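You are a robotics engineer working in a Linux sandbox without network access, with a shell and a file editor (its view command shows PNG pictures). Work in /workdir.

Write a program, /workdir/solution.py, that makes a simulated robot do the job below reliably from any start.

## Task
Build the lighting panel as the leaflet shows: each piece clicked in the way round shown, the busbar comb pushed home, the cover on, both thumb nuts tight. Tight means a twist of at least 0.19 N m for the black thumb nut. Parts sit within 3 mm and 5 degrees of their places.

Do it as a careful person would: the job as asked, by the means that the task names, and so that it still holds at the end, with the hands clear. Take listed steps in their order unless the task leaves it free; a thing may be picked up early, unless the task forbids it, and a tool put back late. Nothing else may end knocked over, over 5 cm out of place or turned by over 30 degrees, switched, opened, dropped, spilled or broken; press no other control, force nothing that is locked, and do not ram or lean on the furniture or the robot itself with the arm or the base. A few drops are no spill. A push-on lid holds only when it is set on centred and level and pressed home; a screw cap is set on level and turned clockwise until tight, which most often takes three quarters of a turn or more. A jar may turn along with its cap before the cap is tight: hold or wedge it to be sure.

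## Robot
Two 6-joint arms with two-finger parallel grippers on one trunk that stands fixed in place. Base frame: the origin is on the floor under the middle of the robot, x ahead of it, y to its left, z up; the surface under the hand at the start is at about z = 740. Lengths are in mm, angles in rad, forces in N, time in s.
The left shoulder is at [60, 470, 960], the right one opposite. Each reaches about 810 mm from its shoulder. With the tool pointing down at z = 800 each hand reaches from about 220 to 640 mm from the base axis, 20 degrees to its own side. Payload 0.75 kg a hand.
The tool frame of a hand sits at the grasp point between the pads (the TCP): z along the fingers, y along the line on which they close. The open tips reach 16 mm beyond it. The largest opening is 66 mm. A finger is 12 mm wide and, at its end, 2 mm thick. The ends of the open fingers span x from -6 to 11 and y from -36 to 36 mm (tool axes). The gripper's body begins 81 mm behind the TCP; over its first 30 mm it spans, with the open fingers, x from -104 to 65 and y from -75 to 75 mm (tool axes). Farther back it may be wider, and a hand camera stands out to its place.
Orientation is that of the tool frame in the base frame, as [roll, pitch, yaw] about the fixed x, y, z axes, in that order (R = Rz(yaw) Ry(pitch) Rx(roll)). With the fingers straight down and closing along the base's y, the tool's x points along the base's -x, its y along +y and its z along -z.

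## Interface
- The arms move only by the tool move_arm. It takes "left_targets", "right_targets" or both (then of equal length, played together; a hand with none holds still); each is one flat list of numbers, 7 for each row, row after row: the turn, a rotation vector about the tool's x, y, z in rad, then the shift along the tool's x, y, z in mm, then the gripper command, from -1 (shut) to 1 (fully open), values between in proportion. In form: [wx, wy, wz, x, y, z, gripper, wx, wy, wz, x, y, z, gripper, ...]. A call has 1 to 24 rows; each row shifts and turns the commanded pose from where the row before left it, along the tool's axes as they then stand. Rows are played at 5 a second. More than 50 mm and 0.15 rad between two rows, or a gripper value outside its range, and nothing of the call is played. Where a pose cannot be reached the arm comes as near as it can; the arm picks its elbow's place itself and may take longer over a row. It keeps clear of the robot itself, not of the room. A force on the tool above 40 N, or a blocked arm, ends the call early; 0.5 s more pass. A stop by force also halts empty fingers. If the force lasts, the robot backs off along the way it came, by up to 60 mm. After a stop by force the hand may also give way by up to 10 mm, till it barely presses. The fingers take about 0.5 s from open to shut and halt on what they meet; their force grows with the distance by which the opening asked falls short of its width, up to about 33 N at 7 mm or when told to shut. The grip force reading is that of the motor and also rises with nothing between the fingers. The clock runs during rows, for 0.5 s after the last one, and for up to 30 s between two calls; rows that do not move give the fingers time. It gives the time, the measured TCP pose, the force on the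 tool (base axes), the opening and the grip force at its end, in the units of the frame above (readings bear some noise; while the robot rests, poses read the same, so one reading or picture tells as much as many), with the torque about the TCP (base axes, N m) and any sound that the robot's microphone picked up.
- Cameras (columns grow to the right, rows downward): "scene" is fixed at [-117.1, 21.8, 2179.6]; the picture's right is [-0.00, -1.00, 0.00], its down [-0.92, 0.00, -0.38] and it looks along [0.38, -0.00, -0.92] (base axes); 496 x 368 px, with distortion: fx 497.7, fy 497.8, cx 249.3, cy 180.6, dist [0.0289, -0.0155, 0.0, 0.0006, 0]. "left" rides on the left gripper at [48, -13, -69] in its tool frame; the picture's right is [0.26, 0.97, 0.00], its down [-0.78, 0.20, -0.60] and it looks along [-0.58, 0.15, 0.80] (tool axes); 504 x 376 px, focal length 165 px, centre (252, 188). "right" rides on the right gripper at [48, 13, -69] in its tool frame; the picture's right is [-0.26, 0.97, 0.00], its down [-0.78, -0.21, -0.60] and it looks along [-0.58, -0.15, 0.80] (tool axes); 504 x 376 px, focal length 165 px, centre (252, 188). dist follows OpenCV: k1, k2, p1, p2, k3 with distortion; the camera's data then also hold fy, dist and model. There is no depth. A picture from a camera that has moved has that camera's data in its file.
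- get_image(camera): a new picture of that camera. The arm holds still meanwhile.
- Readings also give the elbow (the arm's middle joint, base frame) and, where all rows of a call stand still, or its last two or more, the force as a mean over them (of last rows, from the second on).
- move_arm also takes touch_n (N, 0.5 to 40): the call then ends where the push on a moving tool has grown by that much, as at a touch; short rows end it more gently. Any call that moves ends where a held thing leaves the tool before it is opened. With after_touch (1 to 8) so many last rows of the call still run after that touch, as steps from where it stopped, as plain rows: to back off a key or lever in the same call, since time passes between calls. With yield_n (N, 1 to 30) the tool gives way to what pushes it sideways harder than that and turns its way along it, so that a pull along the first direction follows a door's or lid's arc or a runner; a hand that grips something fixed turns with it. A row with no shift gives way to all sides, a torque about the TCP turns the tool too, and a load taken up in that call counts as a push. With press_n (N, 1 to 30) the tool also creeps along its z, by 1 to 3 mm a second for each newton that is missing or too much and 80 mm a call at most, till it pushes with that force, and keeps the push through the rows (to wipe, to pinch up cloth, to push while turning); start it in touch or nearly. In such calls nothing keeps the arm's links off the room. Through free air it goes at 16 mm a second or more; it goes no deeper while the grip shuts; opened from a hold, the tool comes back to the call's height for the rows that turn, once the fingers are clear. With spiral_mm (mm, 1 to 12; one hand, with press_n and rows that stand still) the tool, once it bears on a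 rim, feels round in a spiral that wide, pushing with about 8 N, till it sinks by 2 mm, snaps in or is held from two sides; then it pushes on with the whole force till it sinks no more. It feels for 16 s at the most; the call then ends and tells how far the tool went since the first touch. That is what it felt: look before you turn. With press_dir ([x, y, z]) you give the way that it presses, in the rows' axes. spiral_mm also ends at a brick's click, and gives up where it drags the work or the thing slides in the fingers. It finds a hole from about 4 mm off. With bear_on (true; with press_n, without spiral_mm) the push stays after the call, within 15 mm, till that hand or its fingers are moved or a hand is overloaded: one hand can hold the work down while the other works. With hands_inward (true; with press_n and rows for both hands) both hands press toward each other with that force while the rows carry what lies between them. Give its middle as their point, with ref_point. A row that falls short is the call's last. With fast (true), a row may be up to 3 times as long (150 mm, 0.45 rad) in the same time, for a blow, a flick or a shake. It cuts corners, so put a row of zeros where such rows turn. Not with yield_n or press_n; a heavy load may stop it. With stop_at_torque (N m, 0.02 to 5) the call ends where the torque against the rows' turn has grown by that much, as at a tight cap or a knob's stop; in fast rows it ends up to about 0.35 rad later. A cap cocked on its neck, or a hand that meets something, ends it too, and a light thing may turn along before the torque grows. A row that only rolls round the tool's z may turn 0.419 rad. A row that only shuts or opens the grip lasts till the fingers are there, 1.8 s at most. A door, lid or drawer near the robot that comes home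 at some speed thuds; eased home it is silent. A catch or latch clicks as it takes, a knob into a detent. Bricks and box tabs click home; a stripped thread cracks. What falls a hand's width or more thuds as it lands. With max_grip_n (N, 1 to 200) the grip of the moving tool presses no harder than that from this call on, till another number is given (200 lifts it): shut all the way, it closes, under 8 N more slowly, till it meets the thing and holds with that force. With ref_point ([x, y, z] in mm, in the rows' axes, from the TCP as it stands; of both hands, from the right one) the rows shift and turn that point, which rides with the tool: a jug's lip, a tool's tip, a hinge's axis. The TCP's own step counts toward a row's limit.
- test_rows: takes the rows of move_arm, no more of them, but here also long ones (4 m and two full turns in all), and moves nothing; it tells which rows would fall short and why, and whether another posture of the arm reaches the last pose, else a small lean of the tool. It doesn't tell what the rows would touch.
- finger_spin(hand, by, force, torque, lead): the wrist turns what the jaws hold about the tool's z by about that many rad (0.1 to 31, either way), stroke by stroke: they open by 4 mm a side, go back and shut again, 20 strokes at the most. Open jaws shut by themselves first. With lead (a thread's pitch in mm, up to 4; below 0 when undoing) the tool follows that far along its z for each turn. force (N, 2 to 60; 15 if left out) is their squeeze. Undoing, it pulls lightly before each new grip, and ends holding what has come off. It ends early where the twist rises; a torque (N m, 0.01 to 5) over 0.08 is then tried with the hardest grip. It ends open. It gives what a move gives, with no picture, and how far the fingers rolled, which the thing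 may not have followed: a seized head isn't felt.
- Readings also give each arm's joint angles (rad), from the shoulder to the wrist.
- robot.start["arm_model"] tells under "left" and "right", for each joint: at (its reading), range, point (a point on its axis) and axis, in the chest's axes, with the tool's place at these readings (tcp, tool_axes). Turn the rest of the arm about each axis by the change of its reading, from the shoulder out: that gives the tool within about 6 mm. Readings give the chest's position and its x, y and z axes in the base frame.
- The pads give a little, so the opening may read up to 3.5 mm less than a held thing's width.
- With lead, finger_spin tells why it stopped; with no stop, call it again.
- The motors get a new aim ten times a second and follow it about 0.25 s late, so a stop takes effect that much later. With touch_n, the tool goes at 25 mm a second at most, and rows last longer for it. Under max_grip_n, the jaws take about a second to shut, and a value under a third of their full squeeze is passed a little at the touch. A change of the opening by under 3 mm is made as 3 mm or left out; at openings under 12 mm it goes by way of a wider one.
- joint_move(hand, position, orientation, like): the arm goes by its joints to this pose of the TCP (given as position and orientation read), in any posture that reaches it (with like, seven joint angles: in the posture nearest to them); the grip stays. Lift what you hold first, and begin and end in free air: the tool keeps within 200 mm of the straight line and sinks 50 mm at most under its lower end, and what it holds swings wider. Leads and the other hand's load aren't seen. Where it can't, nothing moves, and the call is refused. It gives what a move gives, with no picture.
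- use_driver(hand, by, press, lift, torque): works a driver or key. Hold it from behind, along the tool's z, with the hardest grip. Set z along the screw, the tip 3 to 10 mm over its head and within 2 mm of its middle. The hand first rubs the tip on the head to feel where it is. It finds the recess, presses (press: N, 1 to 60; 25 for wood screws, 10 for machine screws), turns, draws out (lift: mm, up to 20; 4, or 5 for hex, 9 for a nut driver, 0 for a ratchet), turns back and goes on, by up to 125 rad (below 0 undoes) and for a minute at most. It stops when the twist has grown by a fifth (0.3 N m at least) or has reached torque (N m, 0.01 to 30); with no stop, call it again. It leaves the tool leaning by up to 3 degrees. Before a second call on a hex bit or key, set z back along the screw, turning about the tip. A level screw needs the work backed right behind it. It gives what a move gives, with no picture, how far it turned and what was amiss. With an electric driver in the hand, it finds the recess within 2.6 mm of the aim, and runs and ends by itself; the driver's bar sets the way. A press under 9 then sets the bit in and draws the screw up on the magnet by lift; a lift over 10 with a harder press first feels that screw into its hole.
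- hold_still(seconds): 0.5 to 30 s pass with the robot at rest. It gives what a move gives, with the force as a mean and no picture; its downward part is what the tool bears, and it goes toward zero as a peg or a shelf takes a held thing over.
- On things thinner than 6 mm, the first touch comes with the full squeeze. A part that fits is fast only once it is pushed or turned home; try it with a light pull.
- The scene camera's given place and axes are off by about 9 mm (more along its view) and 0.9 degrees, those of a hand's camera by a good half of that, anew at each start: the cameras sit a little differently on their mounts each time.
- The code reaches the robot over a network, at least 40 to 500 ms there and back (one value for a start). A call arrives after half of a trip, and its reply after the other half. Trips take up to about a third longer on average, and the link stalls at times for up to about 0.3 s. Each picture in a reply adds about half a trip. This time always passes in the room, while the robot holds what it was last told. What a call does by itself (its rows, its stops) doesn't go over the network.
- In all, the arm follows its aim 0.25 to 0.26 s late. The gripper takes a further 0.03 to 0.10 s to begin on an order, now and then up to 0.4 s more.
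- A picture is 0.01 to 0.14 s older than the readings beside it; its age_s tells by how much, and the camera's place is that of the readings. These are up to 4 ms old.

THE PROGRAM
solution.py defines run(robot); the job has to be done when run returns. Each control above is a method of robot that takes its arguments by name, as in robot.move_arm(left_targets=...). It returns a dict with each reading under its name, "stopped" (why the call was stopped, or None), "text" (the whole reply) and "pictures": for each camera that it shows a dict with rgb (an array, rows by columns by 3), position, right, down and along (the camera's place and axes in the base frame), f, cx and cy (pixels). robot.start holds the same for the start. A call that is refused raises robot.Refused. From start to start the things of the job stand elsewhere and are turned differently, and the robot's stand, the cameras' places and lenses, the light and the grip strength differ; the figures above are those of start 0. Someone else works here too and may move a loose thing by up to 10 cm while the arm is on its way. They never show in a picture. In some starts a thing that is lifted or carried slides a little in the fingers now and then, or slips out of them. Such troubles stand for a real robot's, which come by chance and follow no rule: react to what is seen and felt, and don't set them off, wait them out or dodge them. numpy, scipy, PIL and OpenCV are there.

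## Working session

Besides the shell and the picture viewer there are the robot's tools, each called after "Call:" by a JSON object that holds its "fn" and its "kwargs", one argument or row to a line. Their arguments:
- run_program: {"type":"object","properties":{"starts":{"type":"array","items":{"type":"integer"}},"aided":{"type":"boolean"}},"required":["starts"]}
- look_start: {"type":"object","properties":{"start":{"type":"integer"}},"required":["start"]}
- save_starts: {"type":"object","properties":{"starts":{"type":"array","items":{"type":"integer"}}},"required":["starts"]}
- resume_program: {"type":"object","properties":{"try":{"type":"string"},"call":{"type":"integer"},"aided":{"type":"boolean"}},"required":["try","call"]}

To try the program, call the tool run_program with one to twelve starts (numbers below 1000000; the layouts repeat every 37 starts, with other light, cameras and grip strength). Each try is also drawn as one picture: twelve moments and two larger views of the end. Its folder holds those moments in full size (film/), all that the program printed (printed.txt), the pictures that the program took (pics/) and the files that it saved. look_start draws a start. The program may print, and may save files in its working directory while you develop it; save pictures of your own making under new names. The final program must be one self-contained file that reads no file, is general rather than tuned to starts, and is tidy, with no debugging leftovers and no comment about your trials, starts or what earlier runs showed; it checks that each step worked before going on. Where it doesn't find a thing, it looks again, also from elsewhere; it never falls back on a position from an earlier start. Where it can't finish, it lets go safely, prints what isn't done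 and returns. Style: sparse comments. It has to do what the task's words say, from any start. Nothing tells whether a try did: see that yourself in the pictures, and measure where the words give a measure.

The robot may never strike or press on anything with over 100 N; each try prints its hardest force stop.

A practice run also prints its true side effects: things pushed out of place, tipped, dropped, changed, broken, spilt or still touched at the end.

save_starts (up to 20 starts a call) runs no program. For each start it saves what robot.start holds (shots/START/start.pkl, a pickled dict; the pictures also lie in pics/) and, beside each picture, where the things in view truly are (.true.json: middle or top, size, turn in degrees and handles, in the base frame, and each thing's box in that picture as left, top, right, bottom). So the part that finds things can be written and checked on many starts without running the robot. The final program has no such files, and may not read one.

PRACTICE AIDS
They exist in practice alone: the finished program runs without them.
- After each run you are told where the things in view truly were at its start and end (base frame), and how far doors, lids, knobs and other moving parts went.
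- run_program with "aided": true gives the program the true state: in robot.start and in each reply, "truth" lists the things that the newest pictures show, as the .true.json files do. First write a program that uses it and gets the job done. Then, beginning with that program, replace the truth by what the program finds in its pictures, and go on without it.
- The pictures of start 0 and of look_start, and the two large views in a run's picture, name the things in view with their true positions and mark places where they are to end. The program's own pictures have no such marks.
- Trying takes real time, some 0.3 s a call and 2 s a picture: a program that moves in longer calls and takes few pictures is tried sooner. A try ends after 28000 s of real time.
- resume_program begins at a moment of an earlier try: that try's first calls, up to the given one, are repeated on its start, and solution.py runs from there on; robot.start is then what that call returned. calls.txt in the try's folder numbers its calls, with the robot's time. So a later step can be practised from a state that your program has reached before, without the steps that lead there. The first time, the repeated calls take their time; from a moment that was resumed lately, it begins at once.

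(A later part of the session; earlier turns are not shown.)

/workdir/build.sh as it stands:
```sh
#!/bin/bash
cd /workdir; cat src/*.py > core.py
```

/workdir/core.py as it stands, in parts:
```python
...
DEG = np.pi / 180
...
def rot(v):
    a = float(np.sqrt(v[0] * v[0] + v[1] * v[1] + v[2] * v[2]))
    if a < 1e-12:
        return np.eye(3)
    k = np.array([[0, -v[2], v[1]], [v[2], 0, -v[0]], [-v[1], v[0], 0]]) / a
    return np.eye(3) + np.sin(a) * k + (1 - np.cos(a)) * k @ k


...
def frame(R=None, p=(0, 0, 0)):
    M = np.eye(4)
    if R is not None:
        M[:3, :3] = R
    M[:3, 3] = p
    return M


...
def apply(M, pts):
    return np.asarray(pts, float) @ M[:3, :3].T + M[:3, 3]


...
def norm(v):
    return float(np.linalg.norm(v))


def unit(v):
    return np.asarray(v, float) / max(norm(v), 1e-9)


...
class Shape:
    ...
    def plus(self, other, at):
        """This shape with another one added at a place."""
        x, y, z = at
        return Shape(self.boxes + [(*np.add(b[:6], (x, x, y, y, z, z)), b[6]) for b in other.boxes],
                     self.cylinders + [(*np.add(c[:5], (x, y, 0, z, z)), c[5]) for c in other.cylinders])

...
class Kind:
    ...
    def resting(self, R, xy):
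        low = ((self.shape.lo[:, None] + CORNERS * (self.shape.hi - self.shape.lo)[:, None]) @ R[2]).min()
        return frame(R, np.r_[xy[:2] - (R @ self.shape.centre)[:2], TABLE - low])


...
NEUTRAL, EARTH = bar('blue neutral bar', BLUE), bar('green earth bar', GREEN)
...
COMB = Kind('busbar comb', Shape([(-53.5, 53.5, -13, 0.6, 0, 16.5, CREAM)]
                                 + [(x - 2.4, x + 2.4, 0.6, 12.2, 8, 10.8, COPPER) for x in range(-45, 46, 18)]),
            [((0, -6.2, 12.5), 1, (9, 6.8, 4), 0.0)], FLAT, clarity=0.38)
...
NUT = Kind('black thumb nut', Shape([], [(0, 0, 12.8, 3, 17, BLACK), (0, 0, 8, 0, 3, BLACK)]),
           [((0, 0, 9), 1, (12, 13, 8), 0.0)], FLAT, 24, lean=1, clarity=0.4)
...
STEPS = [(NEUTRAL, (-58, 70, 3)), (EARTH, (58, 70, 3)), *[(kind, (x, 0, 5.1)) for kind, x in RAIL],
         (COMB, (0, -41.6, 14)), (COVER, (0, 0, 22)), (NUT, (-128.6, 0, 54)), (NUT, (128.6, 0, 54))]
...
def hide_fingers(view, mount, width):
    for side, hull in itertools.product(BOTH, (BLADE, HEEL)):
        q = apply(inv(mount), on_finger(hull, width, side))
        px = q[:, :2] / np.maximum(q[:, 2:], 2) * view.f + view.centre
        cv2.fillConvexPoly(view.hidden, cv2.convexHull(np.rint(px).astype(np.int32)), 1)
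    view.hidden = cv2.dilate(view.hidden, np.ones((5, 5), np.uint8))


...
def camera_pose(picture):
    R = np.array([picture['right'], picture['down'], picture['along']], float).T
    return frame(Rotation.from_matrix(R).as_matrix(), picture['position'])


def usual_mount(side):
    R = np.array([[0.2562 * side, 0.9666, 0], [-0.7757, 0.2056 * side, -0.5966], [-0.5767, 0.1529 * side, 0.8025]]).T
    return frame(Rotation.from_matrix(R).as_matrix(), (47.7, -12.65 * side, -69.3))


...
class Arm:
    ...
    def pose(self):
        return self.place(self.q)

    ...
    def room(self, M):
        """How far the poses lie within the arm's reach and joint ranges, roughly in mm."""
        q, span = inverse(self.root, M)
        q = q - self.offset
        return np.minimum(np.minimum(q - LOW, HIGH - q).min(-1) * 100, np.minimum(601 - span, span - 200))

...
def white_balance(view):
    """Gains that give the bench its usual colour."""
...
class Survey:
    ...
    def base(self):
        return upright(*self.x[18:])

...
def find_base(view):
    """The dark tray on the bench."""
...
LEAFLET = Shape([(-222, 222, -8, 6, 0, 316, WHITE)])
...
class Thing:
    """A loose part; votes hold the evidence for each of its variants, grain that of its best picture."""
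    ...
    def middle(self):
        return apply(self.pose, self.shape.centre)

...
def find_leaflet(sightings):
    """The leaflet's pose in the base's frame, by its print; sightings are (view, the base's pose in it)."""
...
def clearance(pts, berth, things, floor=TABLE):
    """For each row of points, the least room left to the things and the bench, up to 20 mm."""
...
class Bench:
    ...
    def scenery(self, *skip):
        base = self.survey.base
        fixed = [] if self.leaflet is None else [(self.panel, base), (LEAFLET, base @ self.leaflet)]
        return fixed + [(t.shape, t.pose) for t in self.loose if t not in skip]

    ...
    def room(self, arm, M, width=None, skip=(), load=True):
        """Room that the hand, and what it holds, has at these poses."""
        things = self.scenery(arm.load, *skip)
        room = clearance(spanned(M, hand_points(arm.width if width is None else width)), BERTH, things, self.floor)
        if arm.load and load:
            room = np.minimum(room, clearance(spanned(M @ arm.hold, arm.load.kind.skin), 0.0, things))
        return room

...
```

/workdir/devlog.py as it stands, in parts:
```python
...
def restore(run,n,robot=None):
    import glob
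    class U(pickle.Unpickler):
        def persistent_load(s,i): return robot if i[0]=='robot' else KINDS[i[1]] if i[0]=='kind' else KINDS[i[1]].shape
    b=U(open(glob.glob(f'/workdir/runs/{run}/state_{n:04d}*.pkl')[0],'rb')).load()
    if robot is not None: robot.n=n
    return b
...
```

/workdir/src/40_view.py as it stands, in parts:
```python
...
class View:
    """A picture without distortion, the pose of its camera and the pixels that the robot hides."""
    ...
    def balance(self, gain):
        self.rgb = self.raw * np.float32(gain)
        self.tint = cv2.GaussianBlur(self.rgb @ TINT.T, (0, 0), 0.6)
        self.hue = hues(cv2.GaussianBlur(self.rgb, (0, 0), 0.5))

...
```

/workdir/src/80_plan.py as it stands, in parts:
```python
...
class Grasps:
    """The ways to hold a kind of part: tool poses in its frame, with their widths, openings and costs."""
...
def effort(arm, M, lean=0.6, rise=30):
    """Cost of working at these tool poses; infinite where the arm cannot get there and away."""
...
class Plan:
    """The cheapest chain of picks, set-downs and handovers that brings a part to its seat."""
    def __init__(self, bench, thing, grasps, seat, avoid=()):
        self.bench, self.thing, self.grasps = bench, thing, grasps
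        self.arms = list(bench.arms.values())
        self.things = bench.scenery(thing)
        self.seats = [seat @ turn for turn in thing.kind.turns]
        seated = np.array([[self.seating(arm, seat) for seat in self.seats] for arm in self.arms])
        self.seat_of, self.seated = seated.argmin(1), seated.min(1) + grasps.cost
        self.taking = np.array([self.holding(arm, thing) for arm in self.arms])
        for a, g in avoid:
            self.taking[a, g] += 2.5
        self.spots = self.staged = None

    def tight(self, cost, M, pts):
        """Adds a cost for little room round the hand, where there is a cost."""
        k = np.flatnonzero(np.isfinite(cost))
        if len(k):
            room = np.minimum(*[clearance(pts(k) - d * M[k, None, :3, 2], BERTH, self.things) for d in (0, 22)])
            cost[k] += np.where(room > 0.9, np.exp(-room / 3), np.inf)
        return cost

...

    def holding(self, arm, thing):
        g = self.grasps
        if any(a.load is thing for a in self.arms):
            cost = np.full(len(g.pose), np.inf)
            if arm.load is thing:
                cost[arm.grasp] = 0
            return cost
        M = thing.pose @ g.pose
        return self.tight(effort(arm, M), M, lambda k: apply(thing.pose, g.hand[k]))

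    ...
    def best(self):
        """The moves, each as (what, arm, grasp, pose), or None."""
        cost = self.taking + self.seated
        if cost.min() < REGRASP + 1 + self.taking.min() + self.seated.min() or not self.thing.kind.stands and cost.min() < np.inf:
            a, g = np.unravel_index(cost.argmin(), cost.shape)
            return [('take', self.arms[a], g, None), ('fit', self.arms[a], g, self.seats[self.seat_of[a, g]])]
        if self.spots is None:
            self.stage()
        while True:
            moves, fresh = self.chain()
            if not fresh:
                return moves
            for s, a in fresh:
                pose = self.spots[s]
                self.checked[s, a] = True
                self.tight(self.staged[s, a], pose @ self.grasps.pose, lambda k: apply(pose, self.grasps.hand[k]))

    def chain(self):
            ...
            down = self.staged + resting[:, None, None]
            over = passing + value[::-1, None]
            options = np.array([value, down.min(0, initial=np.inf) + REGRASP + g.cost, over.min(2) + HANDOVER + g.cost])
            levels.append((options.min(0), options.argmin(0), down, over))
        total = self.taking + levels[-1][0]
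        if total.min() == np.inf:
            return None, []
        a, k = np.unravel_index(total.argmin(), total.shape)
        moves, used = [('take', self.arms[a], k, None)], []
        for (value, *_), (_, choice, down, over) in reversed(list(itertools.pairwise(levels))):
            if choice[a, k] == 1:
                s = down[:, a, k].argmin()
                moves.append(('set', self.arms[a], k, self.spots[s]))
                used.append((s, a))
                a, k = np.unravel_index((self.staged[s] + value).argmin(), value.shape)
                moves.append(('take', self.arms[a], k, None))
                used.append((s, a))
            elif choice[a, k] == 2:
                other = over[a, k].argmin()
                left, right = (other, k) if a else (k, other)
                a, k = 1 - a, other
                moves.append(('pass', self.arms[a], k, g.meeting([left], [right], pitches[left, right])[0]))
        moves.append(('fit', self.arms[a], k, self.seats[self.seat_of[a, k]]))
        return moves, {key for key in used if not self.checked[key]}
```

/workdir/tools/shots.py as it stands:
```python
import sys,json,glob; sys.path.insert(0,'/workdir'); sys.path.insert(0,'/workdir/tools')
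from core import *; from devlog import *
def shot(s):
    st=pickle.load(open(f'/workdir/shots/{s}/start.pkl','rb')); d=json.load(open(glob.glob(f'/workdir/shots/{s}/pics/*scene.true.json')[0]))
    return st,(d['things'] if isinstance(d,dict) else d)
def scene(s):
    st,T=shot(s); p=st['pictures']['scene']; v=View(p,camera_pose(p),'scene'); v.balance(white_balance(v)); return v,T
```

```bash
cd /workdir && python - <<'EOF'
p='/workdir/src/80_plan.py'; s=open(p).read()
s=s.replace('''        self.taking = np.array([self.holding(arm, thing) for arm in self.arms])
''','''        self.starts = [thing.pose @ turn for turn in thing.kind.turns[:12 if thing.kind is NUT else 1]]
        taking = np.array([[self.holding(arm, pose) for pose in self.starts] for arm in self.arms])
        self.start_of, self.taking = taking.argmin(1), taking.min(1)
''')
s=s.replace('''    def holding(self, arm, thing):
        g = self.grasps
''','''    def holding(self, arm, pose):
        g, thing = self.grasps, self.thing
''')
s=s.replace('''        M = thing.pose @ g.pose
        return self.tight(effort(arm, M), M, lambda k: apply(thing.pose, g.hand[k]))''','''        M = pose @ g.pose
        return self.tight(effort(arm, M), M, lambda k: apply(pose, g.hand[k]))''')
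s=s.replace("[('take', self.arms[a], g, None), ('fit'","[('take', self.arms[a], g, self.starts[self.start_of[a, g]]), ('fit'")
s=s.replace("moves, used = [('take', self.arms[a], k, None)], []","moves, used = [('take', self.arms[a], k, self.starts[self.start_of[a, k]])], []")
s=s.replace("moves.append(('take', self.arms[a], k, None))","moves.append(('take', self.arms[a], k, self.spots[s]))")
open(p,'w').write(s)
EOF
./build.sh; cd tools; cat > plan2.py <<'EOF'
from shots import *
from multiprocessing import Pool
import collections
GR={}
def layout(s):
    st,T=shot(s); b=restore('023_start0',105)
    for a in b.arms.values(): a.offset=np.zeros(6); a.root=a.shoulder
    v,_=scene(s); B=find_base(v); B=(B.pose if B else None)
    S=[]
    for h in ('left','right'):
        p=st['pictures'][h]; v=View(p,camera_pose(p),h); hide_fingers(v,usual_mount(1 if h=='left' else -1),66); v.balance(white_balance(v)); f=find_base(v)
        if f: S.append((v,f.pose))
    if B is None: B=S[0][1]
    b.leaflet=find_leaflet(S); b.survey.x[18:]=B[0,3],B[1,3],-np.pi/2; b.loose=[]
    for t in T:
        if t['name'] not in KINDS: continue
        k=KINDS[t['name']]; R=rot(Z*t['yaw']*DEG)
        if t['tilt']: R=R@(rot(X*np.pi/2)@np.eye(3) if k in(NEUTRAL,EARTH) else np.array([[0,0,1],[0,-1,0],[1,0,0.]]))
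        b.loose.append(Thing(k,k.resting(R,np.array(t['centre']))))
    b.used=np.vstack([apply(p,sh.corners)[:,:2] for sh,p in b.scenery() if sh is not LEAFLET]).tolist()
    return b
def job(s):
    b=layout(s); out=[]
    for kind,at in STEPS:
        g=GR[kind]=GR.get(kind) or Grasps(kind); best=None
        for th in [t for t in b.loose if t.kind is kind]:
            p=Plan(b,th,g,b.survey.base@frame(p=at if kind is not COMB else (0,-60,14))); m=p.best()
            if best is None or m and (not best[0] or len(m)<len(best[0])): best=m,th,p
        m,th,p=best
        if m:
            M=m[-1][3]@g.pose[m[-1][2]]; a=m[-1][1]
            out.append(''.join(w[0].upper() if a.side>0 else w[0] for w,a,_,_ in m)+'%.0f'%(np.arccos(-M[2,2])/DEG)+('!' if a.room(M)<15 else ''))
        else: out.append('NONE(%s %s)'%(np.isfinite(p.taking.min()),np.isfinite(p.seated.min())))
        b.loose.remove(th); b.panel=b.panel.plus(kind.shape,at)
    print(s,b.survey.x[18:20].round(),' '.join(out),flush=True)
if __name__=='__main__':
    with Pool(2) as p: p.map(job,list(map(int,sys.argv[1:])) or range(37),1)
EOF
time OMP_NUM_THREADS=1 python plan2.py | sort -n
```

```text
0 [465.  66.] TpPF10 TpPF30! tPSTF10 tPSTF10 tf40! tstf40! tf40 tf30 tf30 tf40 tf40 NONE(False True) TF0 TF0 tsTF0 NONE(False True)
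1 [427. 118.] TpPF10 TpPF20 tPSTF0 TSTF0 TF30 tf40! tf40! TF20 tf30 tf40 tstf40 Tpf30 TF0 TF0 tsTF0 tf0!
2 [402. 125.] NONE(False True) TpPF10 tPSTF0 TF20 tsTF20 tf40! tf40 TF20 tf30 TStf40 tf40 tstf40 NONE(False True) TF0 tsTSTF0 tf0
3 [421. 131.] TpPF10 NONE(False True) tPSTF0 tPSTF0 TF30 tsTF20 tf40! TF30 tf30 NONE(False True) tstf40 Tpf40 TF0 TF0 tsTF0 tf0!
4 [426.  94.] TpPF10 Tpf30! tPSTF10 tPSTF10 tf40! tf40! tf30! TF30 tf30 tstf20 tstf40 tstf40 TF10 TF10 tsTF0 tstf0
5 [486.  78.] TpPF15 NONE(True False) tsTF0 tsTSTF0 tsTF20 tsTF20 tf40! tf40! tf30! tstf40 TStf20 tstf40 TF0 TF0 tsTF0 NONE(True False)
6 [448. 141.] TpPF10 TpPF15 tPSTF40 tPSTF0 TF50 TF40 tsTF40 TF20 tf40! tstf40 tsTF20 tstf40 TSTF10 TF0 tsTF0 NONE(True False)
7 [421.  38.] NONE(False True) Tpf30 tPSTF0 tf40 tf30 tf20 tf20 tf10 tf10 tf40 tstf10 tstf20 TF0 TF10 tsTF0 tf0
8 [489.  80.] TpPF15 NONE(True False) tPSTF10 TSTF0 TF50 tsTF10 tf40! tf40! tf40 NONE(False True) TStf20 tstf40 TF0 TF0 tsTF0 NONE(True False)
9 [405.   9.] Tpf30! Tpf15 tf40 tstf40 tf20 tf10 tf10 tf10 tf10 TSTF20 tf40 tstf40 TF10 TF0 NONE(True True) tf0
10 [461.  94.] TpPF10 TpPF30! NONE(False True) tstPSTF0 tPSTF40 tsTSTF10 tf40! TF40 tf30 tstf40 tstf20 tstf40 TF0 TF0 tsTF0 tf0!
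11 [418. 221.] TpPF0 TpPF10 tsTF30 TF40 TF10 tsTF0 TF20 TF10 tsTF10 TpsTF0 tf40! TStf40! TF0 TF0 tsTF0 TSTF0
12 [428. 180.] TpPF10 NONE(False True) tPSTF0 tstsTF40 TF40 TF40 tsTF40 TF30 tsTF30 tstf40! tf40 Tpf40 TF0 TF0 tsTF0 tsTF0
13 [484.  83.] TpPF20 NONE(True False) tPSTF10 tsTSTF0 tsTF10 tsTF10 tf40! tf40! tf30! tf40 tstf40 tstf30 TF0 TF0 tsTF0 NONE(True False)
14 [372. -23.] Tpf30 Tpf15 tstf20 tstf40 tf0 tf10 tf10 tf0 tf0 tstf40 tstf0 tf40 TF10 TF10 NONE(True True) tf0
15 [414. 119.] TpPF10 TpPF20 tPSTF0 TSTF10 TF10 tstf40! tf40 TF20 tf30 tf40 tstf40 tstf20 TF0 TF0 NONE(True True) tf0
16 [427. -81.] Tpf30 Tpf10 tPpf20 tstf10 tf10 tf10 tf0 tf0 tf0 tstf0 tstf0 NONE(False True) tf0 TF20 tsTF0 tf0
17 [422. 143.] TpPF10 TpPF10 tPSTF10 TSTF10 TF50 TF30 tsTF40 TF10 tf40 NONE(False True) TF10 tstf30 TSTF0 TF0 tsTF0 tsTF0
18 [455.  63.] TpPF10 Tpf30! tPSTF10 TF30 tf40! tf40 tf30 tf30 tf20 NONE(False True) tstf40 NONE(False True) NONE(False True) TF0 tsTF0 tf0
19 [412.  89.] TpPF10 Tpf30! tsTF40 TSTSTF0 tf40! tf30! tf40 TF30 tf20 tstf40 tstf10 tf40 TSTF0 TF0 tsTSTF0 tf0
20 [433.  21.] TpPF20 Tpf30 tstf40! tstf40 tf30 tf20 tf20 tf10 tf10 tf40 tstf10 tstf40 TF10 TF10 tsTF0 tf0
21 [427. 110.] TpPF10 TpPF15 tPSTF0 TF40! TF40 TF30 tf30! tf30! tf30 tstf40 tf40 tf40 TF10 TF0 tsTF0 NONE(False True)
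22 [ 433. -168.] NONE(False True) Tpf10 tf40 tstf10 tf0 tf0 tf0 tf0 tf0 tstf0 tstf40 tstf40 NONE(False True) tf40 tf0 tf0
23 [422. 205.] TpPF0 NONE(False True) NONE(False True) TSTF10 TF20 TF10 TF30 TF10 tsTF10 tPSTF0 TSTF10 TF20! TF0 TF0 tsTF0 tsTF0
24 [407. 140.] TpPF10 TpPF10 tPSTF0 TF10 TF50 TSTF0 tf40! TF30 tf30 tf40 tf40 Tpf30 TF0 TF0 NONE(True True) tf0!
25 [421. 112.] TpPF10 TpPF20 NONE(False True) TF40! TF40 TF30 tf40 TF10 tf30 tf40 tf40 tstf20 TF0 TF0 tsTF0 tf0
26 [432.  66.] TpPF10 NONE(False True) tPSTF0 tstf40! tf40 tf30 tf20! tf20 tf20 tf40 tf40 tstf40 TF0 TF0 tsTF0 tf0
27 [411. 127.] TpPF10 TpPF10 tPSTF0 TSTF40 TF10 TF50 tf40! tf40 tf30 TStf40 tf40 Tpf30 TF0 TF0 tsTF0 tf0!
28 [411. 144.] TpPF10 TpPF10 tPSTF0 tPSTF0 TF10 TSTF0 tf40! TF10 TF30 TSTF0 tf40 Tpf30 TF0 TF0 NONE(True True) NONE(False True)
29 [484. 164.] NONE(False True) TpPF15! tsTF20 TSTF0 TF40 TF40 tsTF10 TF10 tsTF10 tstsTF20 tstf40! tstf40! TF0 NONE(False True) tsTF0 NONE(False False)
30 [400.  92.] TpPF10 Tpf30 tPSTF0 TSTF10 tf40 tf30 tf30 tf20 tf20 tstf20 tf40 tstf20 TF0 TF0 tsTSTF0 NONE(False True)
31 [413. 174.] TpPF10 TpPF10 tPSTF0 tPSTF0 TF30 TF20 tsTF10 TF20 tf40! TStf40 tstf40 tf40 TF0 TF0 tsTF0 tsTF0
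32 [385.  90.] TpPF10 Tpf30 tPSTF0 TF40 tf30! tf30 tf30 tf20 tf20 tstf40 tstf10 tstf40 TF10 TF10 tsTSTF0 tf0
33 [416. 110.] TpPF10 Tpf30! tPpPF0 TpPF0 TF40 TF30 tf40 TF30 tf30 tf40 NONE(False True) tstf20 TF0 TF0 tsTF0 tf0
34 [396.  97.] TpPF10 Tpf30 tPSTF0 TSTF40 TF20 tf30 tf30 tf20 tf20 tf40 TF10 tstf20 NONE(False True) TF0 tsTSTF0 NONE(False True)
35 [436.  97.] TpPF10 TpPF30 tsTF10 tsTF10 TF40 tf40! tf40 TF20 tf30 tstf40 NONE(False True) tf40 TF0 TF0 tsTF0 NONE(False True)
36 [382. -25.] Tpf30 NONE(False True) tstf40 tstf40 tf10 tf10 tf0 tf10 tf10 tstf40 tstf40 tstf40 tf0 TF10 NONE(True True) tf0
real	1m33.626s
user	2m57.934s
sys	0m2.817s
```

```bash
cd /workdir/tools; cat > plan3.py <<'EOF'
from plan2 import *
for a in sys.argv[1:]:
    s,i=map(int,a.split(':')); b=layout(s)
    for kind,at in STEPS[:i]:
        th=[t for t in b.loose if t.kind is kind][0]; b.loose.remove(th); b.panel=b.panel.plus(kind.shape,at)
    kind=STEPS[i][0]; g=GR[kind]=GR.get(kind) or Grasps(kind)
    for th in [t for t in b.loose if t.kind is kind]:
        arm=min(b.arms.values(),key=lambda a:norm(a.root-th.middle)); d=th.middle-arm.root; M=th.pose@g.pose
        pts=apply(th.pose,g.hand); tab=clearance(pts,BERTH,[]); al=clearance(pts,BERTH,b.scenery(th)); e=np.isfinite(effort(arm,M)); r=arm.room(M)
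        print(a,kind.name[:12],th.middle[:2].round(),'dist %.0f'%norm(d[:2]),'axis-vs-radial',(np.arccos(np.abs(th.pose[:3,:3].T@unit(d*[1,1,0])))/DEG).round(),'table ok',(tab>.9).sum(),'free',(al>.9).sum(),'reach&table',(e&(tab>.9)).sum(),'best room %.0f'%r[tab>.9].max(),'best clear %.1f'%al[e].max(initial=-99),'maxtilt %.0f'%(np.arccos(-M[tab>.9,2,2].max())/DEG))
EOF
python plan3.py 0:11 0:14 2:0 2:12 3:1 3:9 7:0 8:9 10:2 12:1 16:11 17:9 18:9 18:11 18:12 21:14 22:0 22:12 23:1 23:2 25:2 26:1 28:14 29:0 29:13 30:14 33:10 34:12 34:14 35:10 35:14 36:1
```

```text
0:11 black end st [636. -68.] dist 702 axis-vs-radial [90.  3. 87.] table ok 30 free 18 reach&table 0 best room -10 best clear -99.0 maxtilt 50
0:14 black thumb  [ 766. -360.] dist 715 axis-vs-radial [66. 24. 90.] table ok 34 free 34 reach&table 0 best room -69 best clear -99.0 maxtilt 50
0:14 black thumb  [ 555. -335.] dist 513 axis-vs-radial [20. 70. 90.] table ok 34 free 34 reach&table 21 best room 44 best clear 6.8 maxtilt 50
2:0 blue neutral [724. 515.] dist 666 axis-vs-radial [74. 90. 16.] table ok 48 free 48 reach&table 0 best room -42 best clear -99.0 maxtilt 45
2:12 busbar comb [279.  20.] dist 500 axis-vs-radial [39. 51. 90.] table ok 16 free 0 reach&table 13 best room 47 best clear -1.0 maxtilt 40
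3:1 green earth  [707. 422.] dist 649 axis-vs-radial [84. 90.  6.] table ok 48 free 36 reach&table 0 best room -44 best clear -99.0 maxtilt 45
3:9 grey time sw [603. -18.] dist 707 axis-vs-radial [90. 51. 39.] table ok 45 free 27 reach&table 0 best room -13 best clear -99.0 maxtilt 50
7:0 blue neutral [612.  94.] dist 668 axis-vs-radial [62. 90. 28.] table ok 48 free 44 reach&table 0 best room -24 best clear -99.0 maxtilt 45
8:9 grey time sw [627. -79.] dist 689 axis-vs-radial [90.  7. 83.] table ok 45 free 23 reach&table 2 best room 17 best clear -0.8 maxtilt 50
10:2 red main swi [ 492. -153.] dist 536 axis-vs-radial [90. 23. 67.] table ok 45 free 0 reach&table 23 best room 42 best clear -3.0 maxtilt 50
12:1 green earth  [722. 526.] dist 664 axis-vs-radial [80. 90. 10.] table ok 48 free 45 reach&table 0 best room -54 best clear -99.0 maxtilt 45
16:11 black end st [553.  21.] dist 667 axis-vs-radial [90. 37. 53.] table ok 30 free 5 reach&table 0 best room 2 best clear -99.0 maxtilt 50
17:9 grey time sw [ 595. -148.] dist 624 axis-vs-radial [90. 75. 15.] table ok 45 free 43 reach&table 0 best room 0 best clear -99.0 maxtilt 50
18:9 grey time sw [633. 176.] dist 644 axis-vs-radial [90. 68. 22.] table ok 45 free 28 reach&table 0 best room -2 best clear -99.0 maxtilt 50
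18:11 black end st [632.  37.] dist 717 axis-vs-radial [90. 46. 44.] table ok 30 free 22 reach&table 0 best room -30 best clear -99.0 maxtilt 50
18:12 busbar comb [361. -76.] dist 496 axis-vs-radial [65. 25. 90.] table ok 16 free 0 reach&table 16 best room 47 best clear -0.3 maxtilt 40
21:14 black thumb  [574.  -3.] dist 694 axis-vs-radial [16. 74. 90.] table ok 34 free 11 reach&table 3 best room 10 best clear -7.0 maxtilt 50
21:14 black thumb  [ 472. -173.] dist 508 axis-vs-radial [ 1. 89. 90.] table ok 34 free 34 reach&table 8 best room 46 best clear 6.8 maxtilt 50
22:0 blue neutral [632. 153.] dist 654 axis-vs-radial [58. 90. 32.] table ok 48 free 47 reach&table 0 best room -5 best clear -99.0 maxtilt 45
22:12 busbar comb [562. -32.] dist 666 axis-vs-radial [89.  1. 90.] table ok 16 free 14 reach&table 0 best room -71 best clear -99.0 maxtilt 40
23:1 green earth  [656. 573.] dist 605 axis-vs-radial [74. 90. 16.] table ok 48 free 48 reach&table 0 best room 3 best clear -99.0 maxtilt 45
23:2 red main swi [ 705. -172.] dist 711 axis-vs-radial [90. 49. 41.] table ok 45 free 41 reach&table 0 best room -11 best clear -99.0 maxtilt 50
25:2 red main swi [ 704. -150.] dist 719 axis-vs-radial [90. 53. 37.] table ok 45 free 37 reach&table 0 best room -28 best clear -99.0 maxtilt 50
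26:1 green earth  [682. 351.] dist 633 axis-vs-radial [57. 90. 33.] table ok 48 free 28 reach&table 6 best room 8 best clear -12.9 maxtilt 45
28:14 black thumb  [554. -36.] dist 658 axis-vs-radial [90.  0. 90.] table ok 34 free 16 reach&table 0 best room -57 best clear -99.0 maxtilt 50
28:14 black thumb  [608. -35.] dist 700 axis-vs-radial [60. 30. 90.] table ok 34 free 0 reach&table 0 best room -37 best clear -99.0 maxtilt 50
29:0 blue neutral [638. 186.] dist 644 axis-vs-radial [68. 90. 22.] table ok 48 free 44 reach&table 0 best room -21 best clear -99.0 maxtilt 45
29:13 white panel  [649. 611.] dist 606 axis-vs-radial [83.  7. 90.] table ok 44 free 44 reach&table 0 best room -57 best clear -99.0 maxtilt 50
30:14 black thumb  [ 744. -279.] dist 710 axis-vs-radial [35. 55. 90.] table ok 34 free 34 reach&table 0 best room -11 best clear -99.0 maxtilt 50
30:14 black thumb  [ 375. -101.] dist 485 axis-vs-radial [33. 57. 90.] table ok 34 free 23 reach&table 29 best room 50 best clear 6.8 maxtilt 50
33:10 white blanki [582.  12.] dist 694 axis-vs-radial [90. 27. 63.] table ok 32 free 24 reach&table 4 best room 16 best clear -0.6 maxtilt 50
34:12 busbar comb [594. 106.] dist 646 axis-vs-radial [54. 36. 90.] table ok 16 free 0 reach&table 0 best room 1 best clear -99.0 maxtilt 40
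34:14 black thumb  [605. -17.] dist 709 axis-vs-radial [ 4. 86. 90.] table ok 34 free 16 reach&table 0 best room 2 best clear -99.0 maxtilt 50
34:14 black thumb  [ 591. -262.] dist 570 axis-vs-radial [23. 67. 90.] table ok 34 free 27 reach&table 19 best room 35 best clear 6.8 maxtilt 50
35:10 white blanki [590. 146.] dist 621 axis-vs-radial [90.  1. 89.] table ok 32 free 18 reach&table 1 best room 16 best clear -8.7 maxtilt 50
35:14 black thumb  [616. -20.] dist 715 axis-vs-radial [76. 14. 90.] table ok 34 free 15 reach&table 0 best room -96 best clear -99.0 maxtilt 50
35:14 black thumb  [ 450. -369.] dist 403 axis-vs-radial [39. 51. 90.] table ok 34 free 34 reach&table 34 best room 55 best clear 6.8 maxtilt 50
36:1 green earth  [662. 210.] dist 656 axis-vs-radial [84. 90.  6.] table ok 48 free 31 reach&table 0 best room -52 best clear -99.0 maxtilt 45
```

```bash
cd /workdir && ls && wc -l src/*.py && cat build.sh
```

```text
__pycache__
base0.pkl
build.sh
core.py
dev0.py
devlog.py
fing.pkl
gt.pkl
params.pkl
params0.pkl
pics
runs
shots
solution.py
src
start0
tools
v
   79 src/10_geom.py
  119 src/20_shape.py
  107 src/30_parts.py
  211 src/40_view.py
   96 src/45_hand.py
  247 src/50_arm.py
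  103 src/60_sight.py
  182 src/65_find.py
  243 src/70_bench.py
  194 src/80_plan.py
   46 src/90_job.py
 1627 total
#!/bin/bash
cd /workdir; cat src/*.py > core.py
```

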